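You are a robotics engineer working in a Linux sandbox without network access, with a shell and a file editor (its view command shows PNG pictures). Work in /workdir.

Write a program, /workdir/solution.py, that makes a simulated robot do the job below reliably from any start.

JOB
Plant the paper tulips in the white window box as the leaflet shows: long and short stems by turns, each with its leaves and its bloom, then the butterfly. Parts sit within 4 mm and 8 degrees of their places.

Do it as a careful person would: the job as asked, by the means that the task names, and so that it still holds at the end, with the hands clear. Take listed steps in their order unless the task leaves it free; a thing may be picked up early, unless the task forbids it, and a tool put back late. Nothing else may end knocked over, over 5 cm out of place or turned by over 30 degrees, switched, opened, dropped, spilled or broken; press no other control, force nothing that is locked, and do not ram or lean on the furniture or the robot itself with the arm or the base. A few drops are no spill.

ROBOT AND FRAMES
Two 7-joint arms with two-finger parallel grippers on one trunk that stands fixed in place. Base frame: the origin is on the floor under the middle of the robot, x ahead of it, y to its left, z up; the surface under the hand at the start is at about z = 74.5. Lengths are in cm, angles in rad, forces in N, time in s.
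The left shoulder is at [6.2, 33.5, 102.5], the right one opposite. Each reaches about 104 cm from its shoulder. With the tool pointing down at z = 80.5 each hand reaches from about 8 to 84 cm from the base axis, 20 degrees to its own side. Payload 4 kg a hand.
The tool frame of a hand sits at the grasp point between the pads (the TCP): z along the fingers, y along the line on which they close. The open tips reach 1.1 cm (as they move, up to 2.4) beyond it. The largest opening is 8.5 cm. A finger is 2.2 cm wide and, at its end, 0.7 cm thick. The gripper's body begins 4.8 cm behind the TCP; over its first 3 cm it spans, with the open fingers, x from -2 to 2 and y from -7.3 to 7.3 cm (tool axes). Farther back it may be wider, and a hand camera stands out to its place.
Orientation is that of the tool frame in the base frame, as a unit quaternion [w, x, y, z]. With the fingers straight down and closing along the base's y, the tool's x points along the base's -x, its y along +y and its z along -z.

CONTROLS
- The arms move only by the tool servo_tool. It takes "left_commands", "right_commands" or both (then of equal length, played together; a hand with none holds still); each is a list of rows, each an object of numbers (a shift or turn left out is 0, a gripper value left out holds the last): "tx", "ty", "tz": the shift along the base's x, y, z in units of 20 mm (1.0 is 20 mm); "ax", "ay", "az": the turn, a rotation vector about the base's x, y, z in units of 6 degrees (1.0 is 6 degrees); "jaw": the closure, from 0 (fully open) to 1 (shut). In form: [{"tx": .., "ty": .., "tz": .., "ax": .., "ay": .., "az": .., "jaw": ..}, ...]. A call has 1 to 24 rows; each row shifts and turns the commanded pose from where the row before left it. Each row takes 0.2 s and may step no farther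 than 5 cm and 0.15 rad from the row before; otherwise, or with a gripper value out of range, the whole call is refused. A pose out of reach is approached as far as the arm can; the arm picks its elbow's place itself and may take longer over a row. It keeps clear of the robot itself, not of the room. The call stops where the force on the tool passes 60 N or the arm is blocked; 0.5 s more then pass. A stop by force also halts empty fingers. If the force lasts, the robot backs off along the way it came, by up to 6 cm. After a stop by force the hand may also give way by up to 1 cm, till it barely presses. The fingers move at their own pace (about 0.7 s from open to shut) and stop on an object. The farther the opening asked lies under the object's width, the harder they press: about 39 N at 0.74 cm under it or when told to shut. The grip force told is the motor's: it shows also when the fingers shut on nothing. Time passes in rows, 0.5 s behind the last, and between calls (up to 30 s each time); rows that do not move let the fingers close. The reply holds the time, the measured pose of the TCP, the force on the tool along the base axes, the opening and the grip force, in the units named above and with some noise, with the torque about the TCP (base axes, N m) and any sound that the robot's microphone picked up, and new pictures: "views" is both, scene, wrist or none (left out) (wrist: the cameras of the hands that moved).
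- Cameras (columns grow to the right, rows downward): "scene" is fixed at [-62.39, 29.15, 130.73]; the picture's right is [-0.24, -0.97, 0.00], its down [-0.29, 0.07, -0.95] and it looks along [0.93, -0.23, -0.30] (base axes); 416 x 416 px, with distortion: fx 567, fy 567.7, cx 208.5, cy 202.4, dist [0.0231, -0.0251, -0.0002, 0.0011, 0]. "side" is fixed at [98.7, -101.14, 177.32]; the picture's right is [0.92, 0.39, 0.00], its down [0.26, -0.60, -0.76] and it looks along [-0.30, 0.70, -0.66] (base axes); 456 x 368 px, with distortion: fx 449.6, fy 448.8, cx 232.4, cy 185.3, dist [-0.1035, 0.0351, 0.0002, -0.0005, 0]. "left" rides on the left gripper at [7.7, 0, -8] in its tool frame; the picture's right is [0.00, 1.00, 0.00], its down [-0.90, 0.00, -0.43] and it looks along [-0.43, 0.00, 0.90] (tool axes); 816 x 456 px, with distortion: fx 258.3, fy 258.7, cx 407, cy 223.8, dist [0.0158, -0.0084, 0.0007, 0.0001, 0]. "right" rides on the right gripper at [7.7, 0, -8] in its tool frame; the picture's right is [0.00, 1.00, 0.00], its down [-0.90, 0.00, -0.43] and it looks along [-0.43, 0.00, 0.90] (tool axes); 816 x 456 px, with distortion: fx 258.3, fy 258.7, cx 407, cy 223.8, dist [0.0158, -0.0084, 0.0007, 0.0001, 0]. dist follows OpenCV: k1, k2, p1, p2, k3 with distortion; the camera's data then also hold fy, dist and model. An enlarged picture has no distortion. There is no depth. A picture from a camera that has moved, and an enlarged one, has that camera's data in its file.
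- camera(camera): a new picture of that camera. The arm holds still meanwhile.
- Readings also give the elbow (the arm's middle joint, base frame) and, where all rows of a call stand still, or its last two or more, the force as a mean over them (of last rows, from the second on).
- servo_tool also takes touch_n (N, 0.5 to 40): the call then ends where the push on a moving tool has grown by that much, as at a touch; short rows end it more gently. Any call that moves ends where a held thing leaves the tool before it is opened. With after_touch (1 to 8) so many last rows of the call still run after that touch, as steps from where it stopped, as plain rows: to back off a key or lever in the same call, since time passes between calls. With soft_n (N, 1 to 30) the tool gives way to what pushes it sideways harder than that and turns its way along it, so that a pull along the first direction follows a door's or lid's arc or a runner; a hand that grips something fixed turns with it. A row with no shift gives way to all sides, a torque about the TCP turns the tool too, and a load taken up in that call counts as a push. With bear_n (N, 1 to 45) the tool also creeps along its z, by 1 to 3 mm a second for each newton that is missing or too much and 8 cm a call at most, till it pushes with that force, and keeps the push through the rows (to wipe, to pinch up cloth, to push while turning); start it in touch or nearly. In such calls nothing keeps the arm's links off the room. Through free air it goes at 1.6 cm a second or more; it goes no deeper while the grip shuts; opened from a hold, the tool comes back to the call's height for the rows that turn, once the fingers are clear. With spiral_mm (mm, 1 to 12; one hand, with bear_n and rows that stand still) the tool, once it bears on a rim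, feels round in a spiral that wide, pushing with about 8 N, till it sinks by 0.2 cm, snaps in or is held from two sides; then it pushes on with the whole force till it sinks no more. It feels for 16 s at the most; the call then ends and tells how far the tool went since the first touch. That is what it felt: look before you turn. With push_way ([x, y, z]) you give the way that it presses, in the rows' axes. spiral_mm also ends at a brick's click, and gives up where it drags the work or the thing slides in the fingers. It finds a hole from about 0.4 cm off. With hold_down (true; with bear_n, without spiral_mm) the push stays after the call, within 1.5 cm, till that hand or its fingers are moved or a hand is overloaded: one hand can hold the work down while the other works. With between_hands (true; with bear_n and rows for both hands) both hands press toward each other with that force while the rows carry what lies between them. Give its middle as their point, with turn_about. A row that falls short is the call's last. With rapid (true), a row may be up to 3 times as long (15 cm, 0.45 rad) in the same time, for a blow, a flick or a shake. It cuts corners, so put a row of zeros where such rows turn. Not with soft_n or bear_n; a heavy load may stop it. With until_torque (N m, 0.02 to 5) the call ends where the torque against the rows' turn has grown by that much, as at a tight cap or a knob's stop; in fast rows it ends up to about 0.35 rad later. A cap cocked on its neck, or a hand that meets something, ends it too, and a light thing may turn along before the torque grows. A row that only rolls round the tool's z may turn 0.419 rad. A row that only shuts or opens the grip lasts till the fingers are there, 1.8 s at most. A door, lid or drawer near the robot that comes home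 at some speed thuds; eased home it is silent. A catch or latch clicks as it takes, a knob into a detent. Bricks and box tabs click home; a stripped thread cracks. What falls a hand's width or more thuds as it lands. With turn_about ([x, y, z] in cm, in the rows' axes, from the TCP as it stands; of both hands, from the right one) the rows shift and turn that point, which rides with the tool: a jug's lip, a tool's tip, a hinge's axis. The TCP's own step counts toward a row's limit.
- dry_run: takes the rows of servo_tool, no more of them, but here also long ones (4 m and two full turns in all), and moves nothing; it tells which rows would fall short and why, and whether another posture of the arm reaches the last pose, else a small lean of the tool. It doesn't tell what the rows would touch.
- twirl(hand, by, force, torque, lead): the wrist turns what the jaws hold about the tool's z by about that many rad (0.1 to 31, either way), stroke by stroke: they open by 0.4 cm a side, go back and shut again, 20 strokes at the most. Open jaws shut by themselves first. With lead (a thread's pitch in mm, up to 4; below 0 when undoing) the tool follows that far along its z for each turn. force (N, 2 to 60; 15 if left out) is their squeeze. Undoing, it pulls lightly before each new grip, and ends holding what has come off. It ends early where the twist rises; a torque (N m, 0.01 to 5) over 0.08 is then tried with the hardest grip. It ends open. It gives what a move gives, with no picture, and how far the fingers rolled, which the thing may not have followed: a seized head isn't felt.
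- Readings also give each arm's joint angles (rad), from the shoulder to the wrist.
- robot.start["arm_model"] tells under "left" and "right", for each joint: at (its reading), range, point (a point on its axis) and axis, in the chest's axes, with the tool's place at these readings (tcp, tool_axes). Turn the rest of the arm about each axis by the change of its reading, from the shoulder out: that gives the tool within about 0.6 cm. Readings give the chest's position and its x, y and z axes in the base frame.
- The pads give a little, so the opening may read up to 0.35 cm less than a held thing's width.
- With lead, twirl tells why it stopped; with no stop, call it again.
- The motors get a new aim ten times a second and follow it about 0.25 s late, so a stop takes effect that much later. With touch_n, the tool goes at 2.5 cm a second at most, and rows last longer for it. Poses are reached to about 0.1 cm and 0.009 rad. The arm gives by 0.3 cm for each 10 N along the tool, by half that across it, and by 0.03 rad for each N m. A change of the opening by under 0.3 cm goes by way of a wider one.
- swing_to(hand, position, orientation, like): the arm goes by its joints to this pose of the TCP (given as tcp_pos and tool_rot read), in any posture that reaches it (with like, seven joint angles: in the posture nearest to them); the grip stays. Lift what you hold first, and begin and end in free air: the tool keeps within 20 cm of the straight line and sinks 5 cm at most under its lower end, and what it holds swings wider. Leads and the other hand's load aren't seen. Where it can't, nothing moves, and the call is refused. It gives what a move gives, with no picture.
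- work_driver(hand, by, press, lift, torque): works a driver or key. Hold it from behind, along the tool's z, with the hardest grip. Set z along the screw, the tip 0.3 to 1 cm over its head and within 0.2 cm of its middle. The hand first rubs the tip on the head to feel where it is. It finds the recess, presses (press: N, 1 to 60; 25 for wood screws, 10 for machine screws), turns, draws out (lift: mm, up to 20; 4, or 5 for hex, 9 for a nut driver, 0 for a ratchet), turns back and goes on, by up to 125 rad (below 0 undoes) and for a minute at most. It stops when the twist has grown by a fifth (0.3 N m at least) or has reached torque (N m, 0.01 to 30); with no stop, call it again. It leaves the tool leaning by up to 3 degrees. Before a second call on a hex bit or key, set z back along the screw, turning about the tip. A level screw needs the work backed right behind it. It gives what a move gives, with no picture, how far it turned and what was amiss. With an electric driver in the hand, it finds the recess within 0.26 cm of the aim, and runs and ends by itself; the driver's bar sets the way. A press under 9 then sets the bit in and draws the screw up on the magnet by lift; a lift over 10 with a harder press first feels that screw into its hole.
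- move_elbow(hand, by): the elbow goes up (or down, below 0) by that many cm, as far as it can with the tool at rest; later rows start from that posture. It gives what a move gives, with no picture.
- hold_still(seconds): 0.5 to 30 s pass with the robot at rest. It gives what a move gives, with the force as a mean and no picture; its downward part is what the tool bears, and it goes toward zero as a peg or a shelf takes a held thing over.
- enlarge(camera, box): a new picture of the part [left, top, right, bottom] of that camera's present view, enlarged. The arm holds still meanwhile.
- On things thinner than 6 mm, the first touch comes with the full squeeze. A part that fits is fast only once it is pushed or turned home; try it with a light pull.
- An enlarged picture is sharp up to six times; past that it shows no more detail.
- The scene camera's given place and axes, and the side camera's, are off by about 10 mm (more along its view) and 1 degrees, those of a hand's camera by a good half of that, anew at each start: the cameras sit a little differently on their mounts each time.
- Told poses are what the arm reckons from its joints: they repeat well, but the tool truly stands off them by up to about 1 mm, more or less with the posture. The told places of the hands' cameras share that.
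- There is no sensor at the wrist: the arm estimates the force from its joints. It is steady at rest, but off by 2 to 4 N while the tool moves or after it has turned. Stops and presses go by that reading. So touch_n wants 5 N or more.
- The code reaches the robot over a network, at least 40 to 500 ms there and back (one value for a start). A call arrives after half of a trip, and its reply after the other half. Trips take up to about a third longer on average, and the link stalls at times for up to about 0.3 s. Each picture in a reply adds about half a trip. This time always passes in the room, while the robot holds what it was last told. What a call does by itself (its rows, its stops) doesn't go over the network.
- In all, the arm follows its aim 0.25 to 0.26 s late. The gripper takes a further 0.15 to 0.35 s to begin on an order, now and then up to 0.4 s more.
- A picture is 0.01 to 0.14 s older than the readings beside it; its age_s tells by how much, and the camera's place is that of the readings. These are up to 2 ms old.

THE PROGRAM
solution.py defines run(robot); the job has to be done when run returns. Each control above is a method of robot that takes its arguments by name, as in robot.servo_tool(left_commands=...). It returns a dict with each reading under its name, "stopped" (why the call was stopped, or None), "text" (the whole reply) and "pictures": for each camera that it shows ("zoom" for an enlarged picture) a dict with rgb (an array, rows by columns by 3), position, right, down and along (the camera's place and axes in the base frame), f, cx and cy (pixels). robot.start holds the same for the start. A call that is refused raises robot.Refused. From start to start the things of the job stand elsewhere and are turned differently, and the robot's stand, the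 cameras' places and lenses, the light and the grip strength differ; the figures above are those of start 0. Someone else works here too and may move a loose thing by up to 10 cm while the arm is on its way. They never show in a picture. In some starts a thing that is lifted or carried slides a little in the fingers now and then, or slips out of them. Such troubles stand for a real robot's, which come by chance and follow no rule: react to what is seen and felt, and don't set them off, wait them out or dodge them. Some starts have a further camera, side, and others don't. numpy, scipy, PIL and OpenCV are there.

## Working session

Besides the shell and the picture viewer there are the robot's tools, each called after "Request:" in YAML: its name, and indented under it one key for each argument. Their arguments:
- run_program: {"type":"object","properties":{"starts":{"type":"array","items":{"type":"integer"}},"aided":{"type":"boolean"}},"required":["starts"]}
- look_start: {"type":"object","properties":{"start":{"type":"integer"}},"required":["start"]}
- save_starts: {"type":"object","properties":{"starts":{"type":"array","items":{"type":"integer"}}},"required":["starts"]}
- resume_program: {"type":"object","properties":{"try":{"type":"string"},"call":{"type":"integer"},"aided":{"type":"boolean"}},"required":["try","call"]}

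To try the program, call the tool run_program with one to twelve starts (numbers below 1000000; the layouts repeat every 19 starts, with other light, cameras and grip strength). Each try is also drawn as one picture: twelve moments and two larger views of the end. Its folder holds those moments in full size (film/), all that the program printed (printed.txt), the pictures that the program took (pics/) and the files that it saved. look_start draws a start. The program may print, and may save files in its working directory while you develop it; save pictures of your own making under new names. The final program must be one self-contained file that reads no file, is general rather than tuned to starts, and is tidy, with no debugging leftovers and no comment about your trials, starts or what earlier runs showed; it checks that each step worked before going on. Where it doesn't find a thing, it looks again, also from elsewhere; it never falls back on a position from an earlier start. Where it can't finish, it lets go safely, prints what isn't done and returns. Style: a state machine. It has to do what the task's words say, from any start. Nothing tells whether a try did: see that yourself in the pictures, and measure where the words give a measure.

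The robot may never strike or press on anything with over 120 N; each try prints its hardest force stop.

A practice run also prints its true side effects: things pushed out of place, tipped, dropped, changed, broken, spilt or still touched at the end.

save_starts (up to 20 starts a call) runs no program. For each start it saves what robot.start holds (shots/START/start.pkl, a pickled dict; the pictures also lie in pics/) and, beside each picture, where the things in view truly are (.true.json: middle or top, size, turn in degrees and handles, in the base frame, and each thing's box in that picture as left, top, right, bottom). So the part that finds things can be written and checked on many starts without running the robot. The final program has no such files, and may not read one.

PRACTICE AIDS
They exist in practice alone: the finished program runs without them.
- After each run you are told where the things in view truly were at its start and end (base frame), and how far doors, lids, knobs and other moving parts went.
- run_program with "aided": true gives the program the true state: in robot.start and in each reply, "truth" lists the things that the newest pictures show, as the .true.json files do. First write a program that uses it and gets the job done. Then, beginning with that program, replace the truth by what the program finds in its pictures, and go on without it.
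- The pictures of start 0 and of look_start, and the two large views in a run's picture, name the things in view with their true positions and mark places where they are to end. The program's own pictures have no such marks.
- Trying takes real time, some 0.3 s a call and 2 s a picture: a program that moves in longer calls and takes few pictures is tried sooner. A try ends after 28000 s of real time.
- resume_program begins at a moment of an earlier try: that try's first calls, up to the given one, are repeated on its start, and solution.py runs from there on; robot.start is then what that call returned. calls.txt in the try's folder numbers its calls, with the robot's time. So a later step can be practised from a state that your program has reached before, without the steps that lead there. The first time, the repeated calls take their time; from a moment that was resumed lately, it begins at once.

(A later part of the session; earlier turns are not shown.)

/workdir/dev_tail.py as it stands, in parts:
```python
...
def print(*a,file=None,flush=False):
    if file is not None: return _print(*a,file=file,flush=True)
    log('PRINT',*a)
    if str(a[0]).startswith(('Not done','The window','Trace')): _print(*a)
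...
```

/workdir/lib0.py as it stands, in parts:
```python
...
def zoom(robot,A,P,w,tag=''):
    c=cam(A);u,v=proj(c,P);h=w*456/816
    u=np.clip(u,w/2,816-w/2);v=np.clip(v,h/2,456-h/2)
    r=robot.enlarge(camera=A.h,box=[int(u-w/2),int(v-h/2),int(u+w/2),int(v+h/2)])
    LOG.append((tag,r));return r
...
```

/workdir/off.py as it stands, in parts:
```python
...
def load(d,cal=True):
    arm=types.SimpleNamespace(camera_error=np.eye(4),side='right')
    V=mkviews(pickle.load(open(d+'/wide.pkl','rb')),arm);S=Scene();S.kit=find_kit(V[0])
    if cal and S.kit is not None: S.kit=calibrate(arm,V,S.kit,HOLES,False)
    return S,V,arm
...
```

Request:
run_program:
  starts: [55,56,57,58,59,60,61,62,63,64,65,66]

```text
start 55: the program ran to its end; ended at 1006 s after 484 calls; force stops 0; side effects: none; picture: runs/024_start55/film.png
truly, at the start (base frame, cm): long paper stem middle [46.1, 7.2, 83.4], turned -45.0 degrees; paper leaf pair middle [82.0, -41.7, 78.9], turned 38.0 degrees; red paper tulip middle [61.2, -28.2, 77.9], turned 176.0 degrees; short paper stem middle [39.1, 0.2, 81.9], turned -45.0 degrees; paper leaf pair middle [75.5, -43.8, 78.9], turned 27.0 degrees; yellow paper tulip middle [52.8, -2.3, 77.9], turned -49.0 degrees; long paper stem middle [49.7, 10.8, 83.4], turned -45.0 degrees; paper leaf pair middle [90.4, -31.6, 78.9], turned -171.0 degrees; pink paper tulip middle [72.4, -27.4, 77.9], turned 83.0 degrees; short paper stem middle [42.6, 3.7, 81.9], turned -45.0 degrees; paper leaf pair middle [90.2, -19.6, 78.9], turned 93.0 degrees; purple paper tulip middle [61.0, -10.9, 77.9], turned 47.0 degrees; long paper stem middle [53.2, 14.3, 83.4], turned -45.0 degrees; paper leaf pair middle [99.8, -19.7, 78.9],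 turned -51.0 degrees; orange paper tulip middle [63.9, -20.2, 77.9], turned 93.0 degrees; blue butterfly pick middle [46.8, 18.8, 75.5], turned 162.0 degrees
truly, at the end (base frame, cm): long paper stem middle [68.4, -5.8, 84.4], turned -52.0 degrees; paper leaf pair middle [68.4, -5.8, 83.4], turned 135.0 degrees; red paper tulip middle [60.6, 2.0, 92.9], turned 134.0 degrees; short paper stem middle [64.5, -1.9, 82.9], turned -44.0 degrees; paper leaf pair middle [64.5, -1.9, 83.4], turned 135.0 degrees; yellow paper tulip middle [64.5, -1.9, 89.9], turned -45.0 degrees; long paper stem middle [60.6, 1.9, 84.4], turned -41.0 degrees; paper leaf pair middle [76.2, -13.7, 83.4], turned 136.0 degrees; pink paper tulip middle [68.4, -5.8, 92.9], turned 45.0 degrees; short paper stem middle [72.3, -9.7, 82.9], turned -57.0 degrees; paper leaf pair middle [60.6, 1.9, 83.4], turned 135.0 degrees; purple paper tulip middle [72.3, -9.7, 89.9], turned 44.0 degrees; long paper stem middle [76.2, -13.6, 84.4], turned -53.0 degrees; paper leaf pair middle [72.3, -9.7, 83.4], turned -46.0 degrees; orange paper tulip middle [76.2, -13.6, 92.9], turned -45.0 degrees; blue butterfly pick middle [79.8, -18.0, 82.3], turned -45.0 degrees
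the butterfly did not go home
The window box is planted.

start 56: the program ran to its end; ended at 865 s after 420 calls; force stops 0; side effects: none; picture: runs/024_start56/film.png
truly, at the start (base frame, cm): long paper stem middle [37.7, 12.5, 83.4], turned -90.0 degrees; paper leaf pair middle [24.2, -46.4, 78.9], turned 41.0 degrees; red paper tulip middle [32.8, -21.7, 77.9], turned 177.0 degrees; short paper stem middle [27.7, 12.5, 81.9], turned -90.0 degrees; paper leaf pair middle [33.0, -37.9, 78.9], turned 97.0 degrees; yellow paper tulip middle [31.9, 5.4, 77.9], turned -135.0 degrees; long paper stem middle [42.7, 12.5, 83.4], turned -90.0 degrees; paper leaf pair middle [34.6, -30.5, 78.9], turned 174.0 degrees; pink paper tulip middle [29.3, -29.0, 77.9], turned -90.0 degrees; short paper stem middle [32.7, 12.5, 81.9], turned -90.0 degrees; paper leaf pair middle [34.3, -49.8, 78.9], turned 111.0 degrees; purple paper tulip middle [25.2, 1.8, 77.9], turned -7.0 degrees; long paper stem middle [47.7, 12.5, 83.4], turned -90.0 degrees; paper leaf pair middle [49.8, -41.1, 78.9], turned 146.0 degrees; orange paper tulip middle [29.3, -15.0, 77.9], turned -90.0 degrees; blue butterfly pick middle [33.5, -9.7, 75.9], turned 158.0 degrees
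truly, at the end (base frame, cm): long paper stem middle [44.3, -23.5, 84.4], turned -83.0 degrees; paper leaf pair middle [44.3, -12.5, 83.4], turned 92.0 degrees; red paper tulip middle [44.3, -1.5, 92.9], turned 90.0 degrees; short paper stem middle [44.3, -7.0, 82.9], turned -97.0 degrees; paper leaf pair middle [44.3, -23.5, 83.4], turned 90.0 degrees; yellow paper tulip middle [44.2, -7.0, 89.9], turned -90.0 degrees; long paper stem middle [44.2, -12.5, 84.4], turned -88.0 degrees; paper leaf pair middle [44.3, -18.0, 83.4], turned -90.0 degrees; pink paper tulip middle [44.3, -12.5, 92.9], turned 0.0 degrees; short paper stem middle [44.2, -18.0, 82.9], turned -81.0 degrees; paper leaf pair middle [44.3, -7.0, 83.4], turned 90.0 degrees; purple paper tulip middle [44.3, -17.9, 89.9], turned 0.0 degrees; long paper stem middle [44.2, -1.5, 84.4], turned -86.0 degrees; paper leaf pair middle [44.2, -1.4, 83.4], turned 90.0 degrees; orange paper tulip middle [44.2, -23.5, 92.9], turned 180.0 degrees; blue butterfly pick middle [43.7, -29.1, 82.3], turned -87.0 degrees
The window box is planted.

start 57: the program ran to its end; ended at 951 s after 446 calls; force stops 0; side effects: none; picture: runs/024_start57/film.png
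truly, at the start (base frame, cm): long paper stem middle [42.6, 10.8, 83.4], turned -45.0 degrees; paper leaf pair middle [81.0, -33.6, 78.9], turned -104.0 degrees; red paper tulip middle [67.1, -20.4, 77.9], turned 24.0 degrees; short paper stem middle [35.5, 3.7, 81.9], turned -45.0 degrees; paper leaf pair middle [74.5, -24.9, 78.9], turned 61.0 degrees; yellow paper tulip middle [46.5, -10.5, 77.9], turned -154.0 degrees; long paper stem middle [46.1, 14.3, 83.4], turned -45.0 degrees; paper leaf pair middle [89.6, -28.6, 78.9], turned 47.0 degrees; pink paper tulip middle [69.6, -28.4, 77.9], turned -28.0 degrees; short paper stem middle [39.1, 7.2, 81.9], turned -45.0 degrees; paper leaf pair middle [96.7, -11.0, 78.9], turned -75.0 degrees; purple paper tulip middle [50.0, -17.5, 77.9], turned 146.0 degrees; long paper stem middle [49.7, 17.9, 83.4], turned -45.0 degrees; paper leaf pair middle [94.5, -24.5, 78.9], turned 52.0 degrees; orange paper tulip middle [57.1, -18.8, 77.9], turned 157.0 degrees; blue butterfly pick middle [50.4, 24.4, 75.9], turned 130.0 degrees
truly, at the end (base frame, cm): long paper stem middle [72.6, -10.1, 84.4], turned -51.0 degrees; paper leaf pair middle [61.0, 1.6, 83.4], turned -45.0 degrees; red paper tulip middle [57.1, 5.5, 92.9], turned 45.0 degrees; short paper stem middle [61.0, 1.6, 82.9], turned -39.0 degrees; paper leaf pair middle [68.7, -6.2, 83.4], turned 135.0 degrees; yellow paper tulip middle [61.0, 1.6, 89.9], turned -135.0 degrees; long paper stem middle [57.1, 5.5, 84.4], turned -34.0 degrees; paper leaf pair middle [57.0, 5.5, 83.4], turned 135.0 degrees; pink paper tulip middle [64.8, -2.3, 92.9], turned -45.0 degrees; short paper stem middle [68.7, -6.2, 82.9], turned -42.0 degrees; paper leaf pair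 middle [72.6, -10.1, 83.4], turned -46.0 degrees; purple paper tulip middle [68.8, -6.2, 89.9], turned 135.0 degrees; long paper stem middle [64.9, -2.3, 84.4], turned -43.0 degrees; paper leaf pair middle [64.8, -2.3, 83.4], turned 134.0 degrees; orange paper tulip middle [72.6, -10.1, 92.9], turned 135.0 degrees; blue butterfly pick middle [76.4, -14.5, 82.3], turned -46.0 degrees
The window box is planted.

start 58: the program ran to its end; ended at 1299 s after 578 calls; force stops 0; side effects: none; picture: runs/024_start58/film.png
truly, at the start (base frame, cm): long paper stem middle [46.1, 14.3, 83.4], turned -45.0 degrees; paper leaf pair middle [76.4, -22.6, 78.9], turned 120.0 degrees; red paper tulip middle [64.5, -16.1, 77.9], turned -45.0 degrees; short paper stem middle [39.1, 7.2, 81.9], turned -45.0 degrees; paper leaf pair middle [91.3, -28.8, 78.9], turned 164.0 degrees; yellow paper tulip middle [44.5, 1.6, 77.9], turned 143.0 degrees; long paper stem middle [49.7, 17.9, 83.4], turned -45.0 degrees; paper leaf pair middle [78.3, 1.3, 78.9], turned -131.0 degrees; pink paper tulip middle [61.5, -21.4, 77.9], turned 99.0 degrees; short paper stem middle [42.6, 10.8, 81.9], turned -45.0 degrees; paper leaf pair middle [86.3, -17.5, 78.9], turned 149.0 degrees; purple paper tulip middle [55.0, 0.6, 77.9], turned -87.0 degrees; long paper stem middle [53.2, 21.4, 83.4], turned -45.0 degrees; paper leaf pair middle [99.8, -7.2, 78.9], turned 172.0 degrees; orange paper tulip middle [57.9, -14.2, 77.9], turned 161.0 degrees; blue butterfly pick middle [72.1, 7.2, 75.9], turned -158.0 degrees
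truly, at the end (base frame, cm): long paper stem middle [68.4, 1.2, 84.4], turned -43.0 degrees; paper leaf pair middle [60.6, 9.0, 83.4], turned 135.0 degrees; red paper tulip middle [60.7, 9.0, 92.9], turned -45.0 degrees; short paper stem middle [72.3, -2.7, 82.9], turned -74.0 degrees; paper leaf pair middle [72.3, -2.6, 83.4], turned 135.0 degrees; yellow paper tulip middle [64.5, 5.1, 89.9], turned 135.0 degrees; long paper stem middle [76.2, -6.6, 84.4], turned -51.0 degrees; paper leaf pair middle [68.4, 1.2, 83.4], turned 135.0 degrees; pink paper tulip middle [68.4, 1.2, 92.9], turned 135.0 degrees; short paper stem middle [64.5, 5.1, 82.9], turned -41.0 degrees; paper leaf pair middle [64.5, 5.1, 83.4], turned 136.0 degrees; purple paper tulip middle [72.3, -2.6, 89.9], turned -45.0 degrees; long paper stem middle [60.6, 9.0, 84.4], turned -43.0 degrees; paper leaf pair middle [76.2, -6.5, 83.4], turned 135.0 degrees; orange paper tulip middle [76.2, -6.5, 92.9], turned 45.0 degrees; blue butterfly pick middle [79.8, -10.9, 82.3], turned -44.0 degrees
The window box is planted.

start 59: the program ran to its end; ended at 929 s after 469 calls; force stops 0; side effects: none; picture: runs/024_start59/film.png
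truly, at the start (base frame, cm): long paper stem middle [42.6, 17.9, 83.4], turned -45.0 degrees; paper leaf pair middle [84.1, -31.7, 78.0], turned -46.0 degrees; red paper tulip middle [58.5, -16.2, 77.9], turned -176.0 degrees; short paper stem middle [35.5, 10.8, 81.9], turned -45.0 degrees; paper leaf pair middle [73.3, -29.7, 78.9], turned 47.0 degrees; yellow paper tulip middle [53.1, 5.0, 77.9], turned -73.0 degrees; long paper stem middle [46.1, 21.4, 83.4], turned -45.0 degrees; paper leaf pair middle [90.7, -22.6, 78.9], turned 69.0 degrees; pink paper tulip middle [67.2, -22.8, 77.9], turned -83.0 degrees; short paper stem middle [39.1, 14.3, 81.9], turned -45.0 degrees; paper leaf pair middle [73.3, -16.3, 78.9], turned 67.0 degrees; purple paper tulip middle [49.3, -4.9, 77.9], turned -68.0 degrees; long paper stem middle [49.7, 24.9, 83.4], turned -45.0 degrees; paper leaf pair middle [91.8, -13.0, 78.9], turned -62.0 degrees; orange paper tulip middle [62.7, -8.3, 77.9], turned 29.0 degrees; blue butterfly pick middle [52.6, 36.5, 75.8], turned -123.0 degrees
truly, at the end (base frame, cm): long paper stem middle [72.7, -3.0, 84.4], turned -55.0 degrees; paper leaf pair middle [68.7, 0.8, 83.4], turned -45.0 degrees; red paper tulip middle [57.1, 12.6, 92.9], turned 134.0 degrees; short paper stem middle [61.0, 8.7, 82.9], turned -38.0 degrees; paper leaf pair middle [72.6, -3.0, 83.4], turned 135.0 degrees; yellow paper tulip middle [61.0, 8.6, 89.9], turned -46.0 degrees; long paper stem middle [57.1, 12.6, 84.4], turned -43.0 degrees; paper leaf pair middle [64.8, 4.7, 83.4], turned 135.0 degrees; pink paper tulip middle [64.9, 4.8, 92.9], turned -135.0 degrees; short paper stem middle [68.8, 0.8, 82.9], turned -54.0 degrees; paper leaf pair middle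 [61.0, 8.6, 83.4], turned 135.0 degrees; purple paper tulip middle [68.8, 0.9, 89.9], turned -45.0 degrees; long paper stem middle [64.9, 4.7, 84.4], turned -42.0 degrees; paper leaf pair middle [57.1, 12.5, 83.4], turned -46.0 degrees; orange paper tulip middle [72.7, -3.0, 92.9], turned -45.0 degrees; blue butterfly pick middle [76.3, -7.4, 82.3], turned -44.0 degrees
the orange bloom did not go home
the butterfly did not go home
the butterfly did not go home
The window box is planted.

start 60: the program ran to its end; ended at 5835 s after 5074 calls; force stops 0; side effects: butterfly on the floor; picture: runs/024_start60/film.png
truly, at the start (base frame, cm): long paper stem middle [57.7, 12.5, 83.4], turned -90.0 degrees; paper leaf pair middle [56.7, -41.0, 78.9], turned -178.0 degrees; red paper tulip middle [53.3, -23.1, 77.9], turned -71.0 degrees; short paper stem middle [47.7, 12.5, 81.9], turned -90.0 degrees; paper leaf pair middle [64.8, -35.4, 78.9], turned 101.0 degrees; yellow paper tulip middle [54.6, 3.8, 77.9], turned 155.0 degrees; long paper stem middle [62.7, 12.5, 83.4], turned -90.0 degrees; paper leaf pair middle [42.5, -49.0, 78.9], turned -167.0 degrees; pink paper tulip middle [43.5, -30.1, 77.9], turned -76.0 degrees; short paper stem middle [52.7, 12.5, 81.9], turned -90.0 degrees; paper leaf pair middle [42.9, -17.1, 78.9], turned 20.0 degrees; purple paper tulip middle [52.5, -7.6, 77.9], turned 134.0 degrees; long paper stem middle [67.7, 12.5, 83.4], turned -90.0 degrees; paper leaf pair middle [68.5, -47.2, 78.9], turned -19.0 degrees; orange paper tulip middle [54.9, -14.9, 77.9], turned -166.0 degrees; blue butterfly pick middle [56.4, 16.5, 75.9], turned 94.0 degrees
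truly, at the end (base frame, cm): long paper stem middle [64.3, -12.4, 84.4], turned -93.0 degrees; paper leaf pair middle [64.3, -7.0, 83.4], turned 90.0 degrees; red paper tulip middle [64.3, -1.4, 92.9], turned -1.0 degrees; short paper stem middle [64.3, -17.9, 82.9], turned -91.0 degrees; paper leaf pair middle [64.3, -23.4, 83.4], turned 90.0 degrees; yellow paper tulip middle [64.3, -6.9, 89.9], turned 180.0 degrees; long paper stem middle [64.3, -1.4, 84.4], turned -97.0 degrees; paper leaf pair middle [64.3, -17.9, 83.4], turned 90.0 degrees; pink paper tulip middle [64.4, -12.4, 92.9], turned -90.0 degrees; short paper stem middle [64.3, -6.9, 82.9], turned -87.0 degrees; paper leaf pair middle [64.4, -1.4, 83.4], turned 91.0 degrees; purple paper tulip middle [64.3, -17.9, 89.9], turned 180.0 degrees; long paper stem middle [64.3, -23.4, 84.4], turned -73.0 degrees; paper leaf pair middle [64.3, -12.4, 83.4], turned -90.0 degrees; orange paper tulip middle [64.3, -23.4, 92.9], turned -91.0 degrees; blue butterfly pick middle [16.9, 33.8, 0.8], turned 20.0 degrees
t go home
the butterfly did not go home
the butterfly did not go home
the butterfly did not go home
the butterfly did not go home
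the butterfly did not go home
the butterfly did not go home
the butterfly did not go home
the butterfly did not go home
the butterfly did not go home
the butterfly did not go home
the butterfly did not go home
the butterfly did not go home
the butterfly did not go home
the butterfly did not go home
the butterfly did not go home
the butterfly did not go home
the butterfly did not go home
the butterfly did not go home
the butterfly did not go home
the butterfly did not go home
the butterfly did not go home
the butterfly did not go home
the butterfly did not go home
the butterfly did not go home
the butterfly did not go home
the butterfly did not go home
the butterfly did not go home
the butterfly did not go home
the butterfly did not go home
the butterfly did not go home
the butterfly did not go home
the butterfly did not go home
the butterfly did not go home
the butterfly did not go home
the butterfly did not go home
the butterfly did not go home
the butterfly did not go home
the butterfly did not go home
the butterfly did not go home
the butterfly did not go home
the butterfly did not go home
the butterfly did not go home
the butterfly did not go home
the butterfly did not go home
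the butterfly did not go home
the butterfly did not go home
the butterfly did not go home
the butterfly did not go home
the butterfly did not go home
the butterfly did not go home
the butterfly did not go home
the butterfly did not go home
the butterfly did not go home
the butterfly did not go home
the butterfly did not go home
the butterfly did not go home
the butterfly did not go home
the butterfly did not go home
the butterfly did not go home
the butterfly did not go home
the butterfly did not go home
the butterfly did not go home
the butterfly did not go home
the butterfly did not go home
the butterfly did not go home
the butterfly did not go home
the butterfly did not go home
the butterfly did not go home
the butterfly did not go home
the butterfly did not go home
the butterfly did not go home
the butterfly did not go home
the butterfly did not go home
the butterfly did not go home
the butterfly did not go home
the butterfly did not go home
the butterfly did not go home
the butterfly did not go home
the butterfly did not go home
the butterfly did not go home
the butterfly did not go home
the butterfly did not go home
Not done: butterfly at hole 6

start 61: the program ran to its end; ended at 956 s after 441 calls; force stops 0; side effects: none; picture: runs/024_start61/film.png
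truly, at the start (base frame, cm): long paper stem middle [46.1, 7.2, 83.4], turned -45.0 degrees; paper leaf pair middle [74.3, -30.2, 78.9], turned 138.0 degrees; red paper tulip middle [64.8, -15.6, 77.9], turned 86.0 degrees; short paper stem middle [39.1, 0.2, 81.9], turned -45.0 degrees; paper leaf pair middle [85.8, -43.8, 78.0], turned 47.0 degrees; yellow paper tulip middle [45.0, -12.0, 77.9], turned 43.0 degrees; long paper stem middle [49.7, 10.8, 83.4], turned -45.0 degrees; paper leaf pair middle [91.8, -19.8, 78.9], turned 27.0 degrees; pink paper tulip middle [73.9, -22.8, 77.9], turned -162.0 degrees; short paper stem middle [42.6, 3.7, 81.9], turned -45.0 degrees; paper leaf pair middle [91.5, -36.3, 78.9], turned 97.0 degrees; purple paper tulip middle [56.4, -9.8, 77.9], turned 74.0 degrees; long paper stem middle [53.2, 14.3, 83.4], turned -45.0 degrees; paper leaf pair middle [104.7, -20.8, 78.9], turned -52.0 degrees; orange paper tulip middle [55.2, -20.7, 77.9], turned 12.0 degrees; blue butterfly pick middle [63.8, 20.5, 76.0], turned -124.0 degrees
truly, at the end (base frame, cm): long paper stem middle [76.2, -13.6, 84.4], turned -47.0 degrees; paper leaf pair middle [64.5, -2.0, 83.4], turned 135.0 degrees; red paper tulip middle [60.6, 1.9, 92.9], turned 45.0 degrees; short paper stem middle [64.6, -1.9, 82.9], turned -46.0 degrees; paper leaf pair middle [68.4, -5.9, 83.4], turned 135.0 degrees; yellow paper tulip middle [64.6, -2.0, 89.9], turned 45.0 degrees; long paper stem middle [60.6, 1.9, 84.4], turned -45.0 degrees; paper leaf pair middle [72.3, -9.8, 83.4], turned -46.0 degrees; pink paper tulip middle [68.4, -5.8, 92.9], turned 135.0 degrees; short paper stem middle [72.3, -9.7, 82.9], turned -58.0 degrees; paper leaf pair middle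 [60.6, 2.0, 83.4], turned 135.0 degrees; purple paper tulip middle [72.3, -9.7, 89.9], turned 44.0 degrees; long paper stem middle [68.4, -5.9, 84.4], turned -53.0 degrees; paper leaf pair middle [76.1, -13.6, 83.4], turned -43.0 degrees; orange paper tulip middle [76.2, -13.6, 92.9], turned -45.0 degrees; blue butterfly pick middle [79.9, -18.0, 82.3], turned -45.0 degrees
The window box is planted.

start 62: the program ran to its end; ended at 918 s after 442 calls; force stops 0; side effects: none; picture: runs/024_start62/film.png
truly, at the start (base frame, cm): long paper stem middle [46.1, 7.2, 83.4], turned -45.0 degrees; paper leaf pair middle [79.3, -37.1, 78.9], turned 128.0 degrees; red paper tulip middle [64.5, -23.2, 77.9], turned -45.0 degrees; short paper stem middle [39.1, 0.2, 81.9], turned -45.0 degrees; paper leaf pair middle [73.0, -34.1, 78.9], turned -42.0 degrees; yellow paper tulip middle [43.1, -6.9, 77.9], turned -82.0 degrees; long paper stem middle [49.7, 10.8, 83.4], turned -45.0 degrees; paper leaf pair middle [90.2, -31.3, 78.9], turned 166.0 degrees; pink paper tulip middle [65.8, -32.7, 77.9], turned 24.0 degrees; short paper stem middle [42.6, 3.7, 81.9], turned -45.0 degrees; paper leaf pair middle [102.5, -19.5, 78.9], turned 82.0 degrees; purple paper tulip middle [57.0, -12.2, 77.9], turned 0.0 degrees; long paper stem middle [53.2, 14.3, 83.4], turned -45.0 degrees; paper leaf pair middle [70.9, -19.9, 78.9], turned -134.0 degrees; orange paper tulip middle [55.4, -22.3, 77.9], turned 149.0 degrees; blue butterfly pick middle [42.7, 11.1, 75.9], turned -50.0 degrees
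truly, at the end (base frame, cm): long paper stem middle [60.6, 1.9, 84.4], turned -38.0 degrees; paper leaf pair middle [64.5, -2.0, 83.4], turned 135.0 degrees; red paper tulip middle [60.6, 1.9, 92.9], turned -44.0 degrees; short paper stem middle [72.3, -9.7, 82.9], turned -44.0 degrees; paper leaf pair middle [60.7, 1.9, 83.4], turned -45.0 degrees; yellow paper tulip middle [64.5, -1.9, 89.9], turned -45.0 degrees; long paper stem middle [68.4, -5.9, 84.4], turned -44.0 degrees; paper leaf pair middle [76.2, -13.6, 83.4], turned 136.0 degrees; pink paper tulip middle [68.4, -5.8, 92.9], turned -45.0 degrees; short paper stem middle [64.5, -1.9, 82.9], turned -43.0 degrees; paper leaf pair middle [72.3, -9.7, 83.4], turned 134.0 degrees; purple paper tulip middle [72.3, -9.7, 89.9], turned -45.0 degrees; long paper stem middle [76.1, -13.6, 84.4], turned -52.0 degrees; paper leaf pair middle [68.3, -5.8, 83.4], turned -45.0 degrees; orange paper tulip middle [76.1, -13.6, 92.9], turned 135.0 degrees; blue butterfly pick middle [79.8, -18.0, 82.3], turned -45.0 degrees
The window box is planted.

start 63: the program ran to its end; ended at 1028 s after 456 calls; force stops 0; side effects: none; picture: runs/024_start63/film.png
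truly, at the start (base frame, cm): long paper stem middle [46.1, 7.2, 83.4], turned -45.0 degrees; paper leaf pair middle [73.4, -41.0, 78.9], turned 55.0 degrees; red paper tulip middle [68.0, -23.5, 77.9], turned -87.0 degrees; short paper stem middle [39.1, 0.2, 81.9], turned -45.0 degrees; paper leaf pair middle [88.1, -37.9, 78.9], turned 26.0 degrees; yellow paper tulip middle [46.5, -8.1, 77.9], turned 110.0 degrees; long paper stem middle [49.7, 10.8, 83.4], turned -45.0 degrees; paper leaf pair middle [75.4, -28.9, 78.9], turned 164.0 degrees; pink paper tulip middle [70.0, -33.7, 77.9], turned -63.0 degrees; short paper stem middle [42.6, 3.7, 81.9], turned -45.0 degrees; paper leaf pair middle [82.6, -47.4, 78.0], turned -38.0 degrees; purple paper tulip middle [56.0, -6.9, 77.9], turned -27.0 degrees; long paper stem middle [53.2, 14.3, 83.4], turned -45.0 degrees; paper leaf pair middle [63.5, -14.4, 78.9], turned 21.0 degrees; orange paper tulip middle [56.5, -23.3, 77.9], turned 156.0 degrees; blue butterfly pick middle [42.9, 11.6, 75.9], turned 125.0 degrees
truly, at the end (base frame, cm): long paper stem middle [60.6, 1.9, 84.4], turned -42.0 degrees; paper leaf pair middle [72.3, -9.7, 83.4], turned 134.0 degrees; red paper tulip middle [60.6, 1.9, 92.9], turned -136.0 degrees; short paper stem middle [64.5, -1.9, 82.9], turned -52.0 degrees; paper leaf pair middle [76.2, -13.6, 83.4], turned 134.0 degrees; yellow paper tulip middle [64.5, -1.9, 89.9], turned 135.0 degrees; long paper stem middle [68.4, -5.8, 84.4], turned -43.0 degrees; paper leaf pair middle [68.4, -5.9, 83.4], turned 135.0 degrees; pink paper tulip middle [68.4, -5.8, 92.9], turned -46.0 degrees; short paper stem middle [72.3, -9.7, 82.9], turned -60.0 degrees; paper leaf pair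 middle [60.6, 1.9, 83.4], turned -45.0 degrees; purple paper tulip middle [72.2, -9.7, 89.9], turned -45.0 degrees; long paper stem middle [76.2, -13.7, 84.4], turned -37.0 degrees; paper leaf pair middle [64.5, -2.0, 83.4], turned -45.0 degrees; orange paper tulip middle [76.2, -13.6, 92.9], turned 135.0 degrees; blue butterfly pick middle [79.8, -18.0, 82.3], turned -45.0 degrees
the butterfly did not go home
The window box is planted.

start 64: the program ran to its end; ended at 1110 s after 484 calls; force stops 0; side effects: none; picture: runs/024_start64/film.png
truly, at the start (base frame, cm): long paper stem middle [49.7, -3.4, 83.4], turned -45.0 degrees; paper leaf pair middle [81.4, -54.8, 78.9], turned 153.0 degrees; red paper tulip middle [60.2, -35.5, 77.9], turned -38.0 degrees; short paper stem middle [42.6, -10.4, 81.9], turned -45.0 degrees; paper leaf pair middle [89.0, -46.7, 78.9], turned 31.0 degrees; yellow paper tulip middle [49.3, -13.5, 77.9], turned -131.0 degrees; long paper stem middle [53.2, 0.2, 83.4], turned -45.0 degrees; paper leaf pair middle [76.0, -47.2, 78.9], turned 25.0 degrees; pink paper tulip middle [76.7, -33.5, 77.9], turned -51.0 degrees; short paper stem middle [46.1, -6.9, 81.9], turned -45.0 degrees; paper leaf pair middle [102.0, -27.2, 78.9], turned -130.0 degrees; purple paper tulip middle [58.2, -17.3, 77.9], turned 151.0 degrees; long paper stem middle [56.7, 3.7, 83.4], turned -45.0 degrees; paper leaf pair middle [105.9, -36.1, 78.9], turned -60.0 degrees; orange paper tulip middle [63.1, -28.8, 77.9], turned -45.0 degrees; blue butterfly pick middle [49.1, 7.1, 75.5], turned -69.0 degrees
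truly, at the end (base frame, cm): long paper stem middle [79.7, -24.2, 84.4], turned -48.0 degrees; paper leaf pair middle [71.9, -16.5, 83.4], turned 135.0 degrees; red paper tulip middle [64.2, -8.7, 92.9], turned -46.0 degrees; short paper stem middle [68.0, -12.6, 82.9], turned -50.0 degrees; paper leaf pair middle [64.1, -8.6, 83.4], turned 135.0 degrees; yellow paper tulip middle [68.0, -12.5, 89.9], turned -136.0 degrees; long paper stem middle [71.9, -16.5, 84.4], turned -43.0 degrees; paper leaf pair middle [68.0, -12.6, 83.4], turned 135.0 degrees; pink paper tulip middle [71.9, -16.4, 92.9], turned -136.0 degrees; short paper stem middle [75.8, -20.4, 82.9], turned -44.0 degrees; paper leaf pair middle [75.8, -20.4, 83.4], turned -45.0 degrees; purple paper tulip middle [75.8, -20.3, 89.9], turned 135.0 degrees; long paper stem middle [64.2, -8.7, 84.4], turned -37.0 degrees; paper leaf pair middle [79.7, -24.2, 83.4], turned -46.0 degrees; orange paper tulip middle [79.7, -24.2, 92.9], turned -45.0 degrees; blue butterfly pick middle [83.4, -28.6, 82.3], turned -45.0 degrees
The window box is planted.

start 65: the program ran to its end; ended at 1200 s after 516 calls; force stops 0; side effects: none; picture: runs/024_start65/film.png
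truly, at the start (base frame, cm): long paper stem middle [46.1, -6.9, 83.4], turned -45.0 degrees; paper leaf pair middle [73.3, -49.1, 78.9], turned 68.0 degrees; red paper tulip middle [66.8, -36.2, 77.9], turned -168.0 degrees; short paper stem middle [39.1, -14.0, 81.9], turned -45.0 degrees; paper leaf pair middle [82.1, -24.1, 78.9], turned -137.0 degrees; yellow paper tulip middle [42.6, -19.4, 77.9], turned 161.0 degrees; long paper stem middle [49.7, -3.4, 83.4], turned -45.0 degrees; paper leaf pair middle [93.4, -46.0, 78.9], turned -26.0 degrees; pink paper tulip middle [72.5, -39.9, 77.9], turned 48.0 degrees; short paper stem middle [42.6, -10.4, 81.9], turned -45.0 degrees; paper leaf pair middle [86.3, -64.5, 74.5], turned 138.0 degrees; purple paper tulip middle [52.7, -32.4, 77.9], turned -46.0 degrees; long paper stem middle [53.2, 0.2, 83.4], turned -45.0 degrees; paper leaf pair middle [104.2, -32.5, 78.9], turned -91.0 degrees; orange paper tulip middle [62.2, -28.6, 77.9], turned 3.0 degrees; blue butterfly pick middle [47.5, -28.6, 75.7], turned 144.0 degrees
truly, at the end (base frame, cm): long paper stem middle [60.6, -12.2, 84.4], turned -43.0 degrees; paper leaf pair middle [60.6, -12.2, 83.4], turned 135.0 degrees; red paper tulip middle [60.6, -12.2, 92.9], turned 135.0 degrees; short paper stem middle [64.5, -16.1, 82.9], turned -46.0 degrees; paper leaf pair middle [68.5, -20.0, 83.4], turned -42.0 degrees; yellow paper tulip middle [64.6, -16.1, 89.9], turned 135.0 degrees; long paper stem middle [68.4, -20.0, 84.4], turned -53.0 degrees; paper leaf pair middle [72.3, -23.9, 83.4], turned -46.0 degrees; pink paper tulip middle [68.4, -20.0, 92.9], turned -45.0 degrees; short paper stem middle [72.3, -23.9, 82.9], turned -60.0 degrees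; paper leaf pair middle [76.2, -27.7, 83.4], turned 135.0 degrees; purple paper tulip middle [72.3, -23.9, 89.9], turned -45.0 degrees; long paper stem middle [76.2, -27.7, 84.4], turned -53.0 degrees; paper leaf pair middle [64.5, -16.1, 83.4], turned -46.0 degrees; orange paper tulip middle [76.2, -27.7, 92.9], turned -45.0 degrees; blue butterfly pick middle [79.8, -32.1, 82.3], turned -45.0 degrees
The window box is planted.

start 66: the program ran to its end; ended at 1061 s after 514 calls; force stops 0; side effects: none; picture: runs/024_start66/film.png
truly, at the start (base frame, cm): long paper stem middle [46.1, 0.2, 83.4], turned -45.0 degrees; paper leaf pair middle [74.5, -44.5, 78.9], turned 141.0 degrees; red paper tulip middle [61.8, -34.8, 77.9], turned -77.0 degrees; short paper stem middle [39.1, -6.9, 81.9], turned -45.0 degrees; paper leaf pair middle [93.4, -50.5, 74.5], turned 133.0 degrees; yellow paper tulip middle [51.2, -7.9, 77.9], turned -10.0 degrees; long paper stem middle [49.7, 3.7, 83.4], turned -45.0 degrees; paper leaf pair middle [83.4, -34.6, 78.9], turned -141.0 degrees; pink paper tulip middle [78.4, -36.7, 77.9], turned -141.0 degrees; short paper stem middle [42.6, -3.4, 81.9], turned -45.0 degrees; paper leaf pair middle [94.6, -38.3, 78.9], turned -129.0 degrees; purple paper tulip middle [51.3, -21.6, 77.9], turned 148.0 degrees; long paper stem middle [53.2, 7.2, 83.4], turned -45.0 degrees; paper leaf pair middle [102.1, -31.7, 78.9], turned 92.0 degrees; orange paper tulip middle [64.9, -26.7, 77.9], turned 122.0 degrees; blue butterfly pick middle [54.3, 18.5, 75.6], turned 153.0 degrees
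truly, at the end (base frame, cm): long paper stem middle [68.4, -12.9, 84.4], turned -56.0 degrees; paper leaf pair middle [60.6, -5.1, 83.4], turned 135.0 degrees; red paper tulip middle [60.7, -5.1, 92.9], turned -44.0 degrees; short paper stem middle [64.5, -9.0, 82.9], turned -43.0 degrees; paper leaf pair middle [76.2, -20.7, 83.4], turned -46.0 degrees; yellow paper tulip middle [64.5, -9.0, 89.9], turned -46.0 degrees; long paper stem middle [60.7, -5.1, 84.4], turned -48.0 degrees; paper leaf pair middle [72.3, -16.8, 83.4], turned -45.0 degrees; pink paper tulip middle [68.4, -12.8, 92.9], turned -136.0 degrees; short paper stem middle [72.3, -16.8, 82.9], turned -45.0 degrees; paper leaf pair middle [68.4, -12.9, 83.4], turned -45.0 degrees; purple paper tulip middle [72.3, -16.8, 89.9], turned 135.0 degrees; long paper stem middle [76.1, -20.7, 84.4], turned -44.0 degrees; paper leaf pair middle [64.5, -9.0, 83.4], turned 135.0 degrees; orange paper tulip middle [76.1, -20.7, 92.9], turned 134.0 degrees; blue butterfly pick middle [79.9, -25.1, 82.3], turned -45.0 degrees
the pink bloom did not go home
The window box is planted.
```

```bash
cd /workdir; uniq -c runs/024_start60/printed.txt | cut -c1-200 | head -30; ls runs/024_start60/pics | wc -l; ls runs/024_start60/film; grep -n "enlarge" runs/024_start60/calls.txt | awk '{print $1,$2}' | cut -d: -f2 | sed -n '75,150p' | tr '\n' ';'; df -h /workdir | tail -1
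```

```text
      1 the red bloom did not go home
      2 left camera: too few views of the holes
     61 the butterfly did not go home
      1 aim: the butterfly does not show in the fingers
     90 the butterfly did not go home
      1 Not done: butterfly at hole 6
532
00_0s.png
01_110s.png
02_285s.png
03_553s.png
04_984s.png
05_1488s.png
06_2028s.png
07_3062s.png
08_3574s.png
09_4170s.png
10_5123s.png
11_5835s.png
317 608.3;321 613.3;324 615.8;327 620.6;339 638.5;343 651.0;347 657.2;350 659.8;353 668.8;362 684.0;371 741.1;376 756.1;378 760.9;380 764.8;382 771.4;388 791.1;390 795.3;392 800.3;395 805.7;397 809.1;399 812.4;401 824.2;407 832.9;410 839.1;418 853.9;421 859.4;423 865.4;428 882.5;436 916.5;442 925.6;452 1002.0;459 1024.1;469 1034.8;503 1071.0;551 1120.9;557 1128.4;593 1166.5;642 1216.9;648 1224.7;681 1260.0;720 1302.0;730 1312.8;763 1347.8;802 1390.6;808 1398.4;847 1438.8;887 1480.8;893 1488.5;932 1528.2;975 1573.8;981 1581.5;1022 1623.1;1071 1672.8;1078 1681.4;1113 1718.6;1158 1766.0;1164 1773.9;1196 1808.8;1243 1856.9;1253 1867.9;1282 1899.8;1328 1947.4;1338 1958.4;1374 1995.8;1413 2038.3;1419 2046.3;1455 2083.6;1511 2139.8;1520 2149.8;1551 2183.9;1589 2224.8;1595 2232.7;1631 2270.0;1678 2318.3;1688 2329.4;1725 2367.6;/dev/vda        252G  7.9G   74G  10% /
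```

View /workdir/runs/024_start60/film.png

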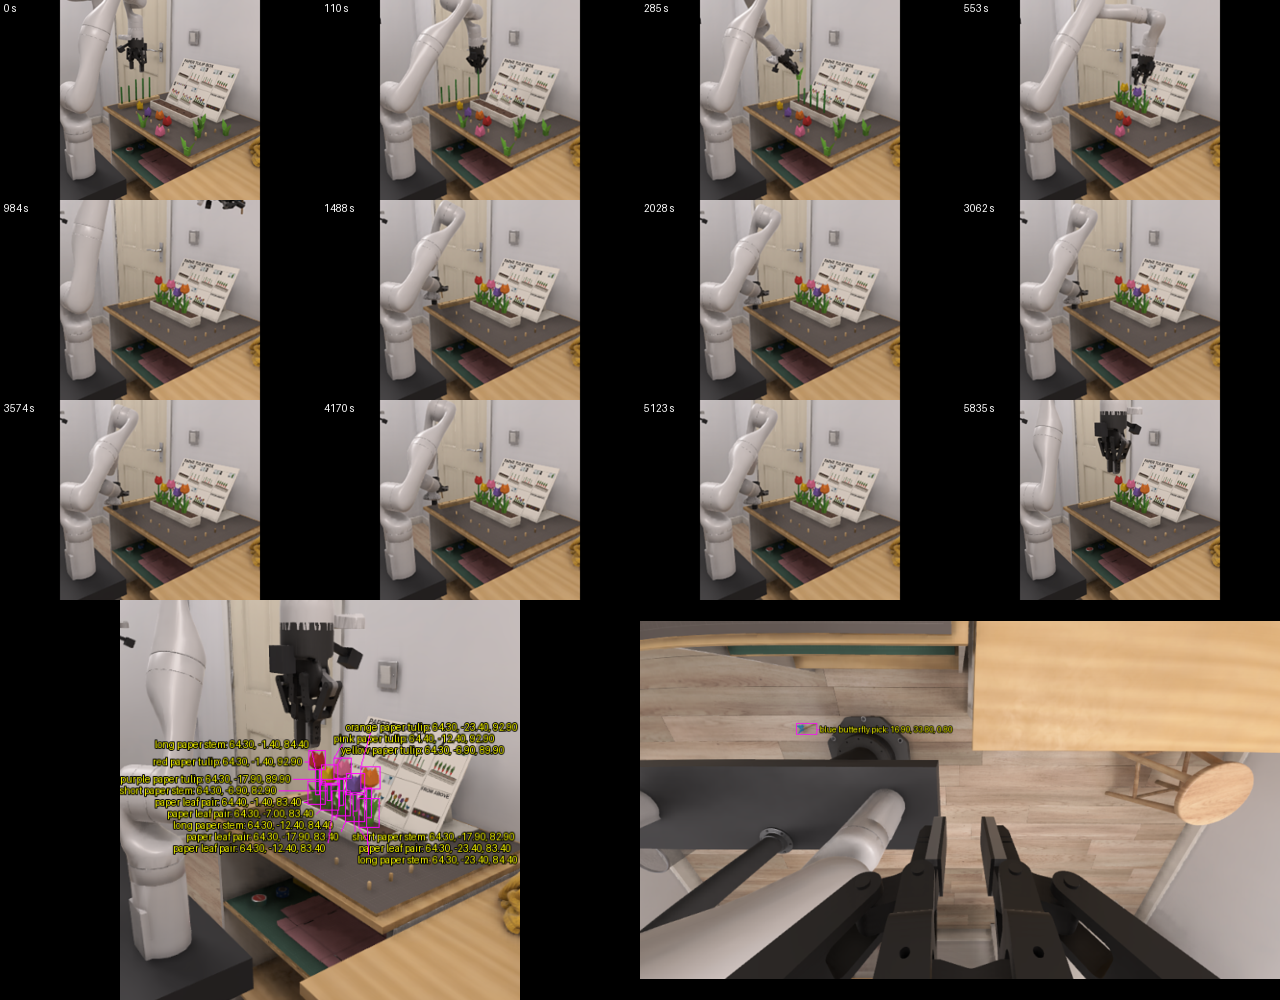

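```bash
cd /workdir; python - <<'EOF'
import glob,cv2,numpy as np,json
F=sorted(glob.glob('/workdir/runs/024_start60/pics/*zoom.png'),key=lambda f:int(f.split('/')[-1].split('_')[0]))
calls=[l.split() for l in open('/workdir/runs/024_start60/calls.txt') if 'enlarge' in l]
print(len(F),len(calls))
sel=[i for i,c in enumerate(calls) if 918<float(c[1])<1230]
I=[]
for i in sel:
    im=cv2.resize(cv2.imread(F[i]),(544,302));j=json.load(open(F[i][:-4]+'.json'))
    print(calls[i][:2],F[i].split('/')[-1],j['position'],j['along'],round(j['f']))
    cv2.putText(im,calls[i][0],(5,25),0,.8,(0,255,255),2);I.append(im)
I+= [I[0]*0]*(-len(I)%3)
cv2.imwrite('/workdir/tmp/a.png',np.vstack([np.hstack(I[k:k+3]) for k in range(0,len(I),3)]))
EOF
sed -n '440,560p' runs/024_start60/calls.txt | awk '{printf "%s:%s:%s ", $1,$2,substr($4,1,3)}'
```

```text
262 262
['442', '925.6'] 490_zoom.png [47.25, 18.98, 85.43] [0.8341, -0.4953, -0.2425] 243
['452', '1002.0'] 554_zoom.png [61.38, -40.94, 89.09] [0.242, 0.9378, -0.249] 248
['459', '1024.1'] 561_zoom.png [39.27, 4.1, 83.42] [0.7056, 0.7085, 0.011] 244
['469', '1034.8'] 571_zoom.png [39.52, 4.48, 83.4] [0.7056, 0.7085, 0.0112] 243
['503', '1071.0'] 606_zoom.png [39.72, 4.21, 83.39] [0.7054, 0.7088, 0.0083] 243
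['551', '1120.9'] 655_zoom.png [39.34, 4.24, 83.37] [0.7084, 0.7057, 0.0125] 243
['557', '1128.4'] 661_zoom.png [39.44, 4.51, 83.43] [0.7086, 0.7055, 0.0092] 243
['593', '1166.5'] 698_zoom.png [39.75, 4.27, 83.34] [0.7048, 0.7092, 0.0174] 243
['642', '1216.9'] 748_zoom.png [39.28, 4.23, 83.36] [0.7064, 0.7077, 0.0106] 244
['648', '1224.7'] 754_zoom.png [39.54, 4.49, 83.47] [0.7067, 0.7074, 0.0106] 243
440:924.8:ser 441:925.5:ser 442:925.6:enl 443:934.3:ser 444:938.5:swi 445:940.9:swi 446:942.1:swi 447:984.4:swi 448:993.8:swi 449:998.3:swi 450:1001.1:ser 451:1001.9:ser 452:1002.0:enl 453:1006.2:ser 454:1010.1:swi 455:1014.1:swi 456:1020.7:swi 457:1023.2:ser 458:1024.0:ser 459:1024.1:enl 460:1026.5:ser 461:1027.2:ser 462:1028.0:ser 463:1028.8:ser 464:1029.6:ser 465:1031.4:ser 466:1032.2:ser 467:1034.0:ser 468:1034.8:ser 469:1034.8:enl 470:1037.3:ser 471:1038.1:ser 472:1040.0:ser 473:1040.8:ser 474:1041.6:ser 475:1043.2:ser 476:1044.0:ser 477:1044.8:ser 478:1046.6:ser 479:1047.4:ser 480:1048.2:ser 481:1049.0:ser 482:1051.0:ser 483:1051.8:ser 484:1052.6:ser 485:1053.4:ser 486:1054.2:ser 487:1055.0:ser 488:1055.8:ser 489:1057.5:ser 490:1058.3:ser 491:1059.1:ser 492:1059.9:ser 493:1060.7:ser 494:1061.5:ser 495:1062.3:ser 496:1064.1:ser 497:1065.0:ser 498:1065.8:ser 499:1067.6:ser 500:1068.4:ser 501:1070.2:ser 502:1070.9:ser 503:1071.0:enl 504:1073.5:ser 505:1075.2:ser 506:1076.0:ser 507:1076.8:ser 508:1078.7:ser 509:1079.5:ser 510:1080.3:ser 511:1081.1:ser 512:1081.9:ser 513:1082.7:ser 514:1083.5:ser 515:1085.4:ser 516:1086.2:ser 517:1087.0:ser 518:1087.8:ser 519:1088.5:ser 520:1090.5:ser 521:1091.3:ser 522:1092.1:ser 523:1092.8:ser 524:1093.6:ser 525:1094.4:ser 526:1095.2:ser 527:1097.0:ser 528:1097.8:ser 529:1098.6:ser 530:1099.4:ser 531:1100.2:ser 532:1101.0:ser 533:1101.8:ser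 534:1103.7:ser 535:1104.5:ser 536:1105.2:ser 537:1106.0:ser 538:1106.8:ser 539:1107.6:ser 540:1109.6:ser 541:1110.4:ser 542:1111.3:ser 543:1113.2:ser 544:1114.0:ser 545:1114.8:ser 546:1116.6:ser 547:1117.4:ser 548:1119.2:ser 549:1120.0:ser 550:1120.8:ser 551:1120.9:enl 552:1123.2:ser 553:1125.0:ser 554:1125.8:ser 555:1127.5:ser 556:1128.3:ser 557:1128.4:enl 558:1131.1:ser 559:1132.8:ser 560:1133.6:ser 
```

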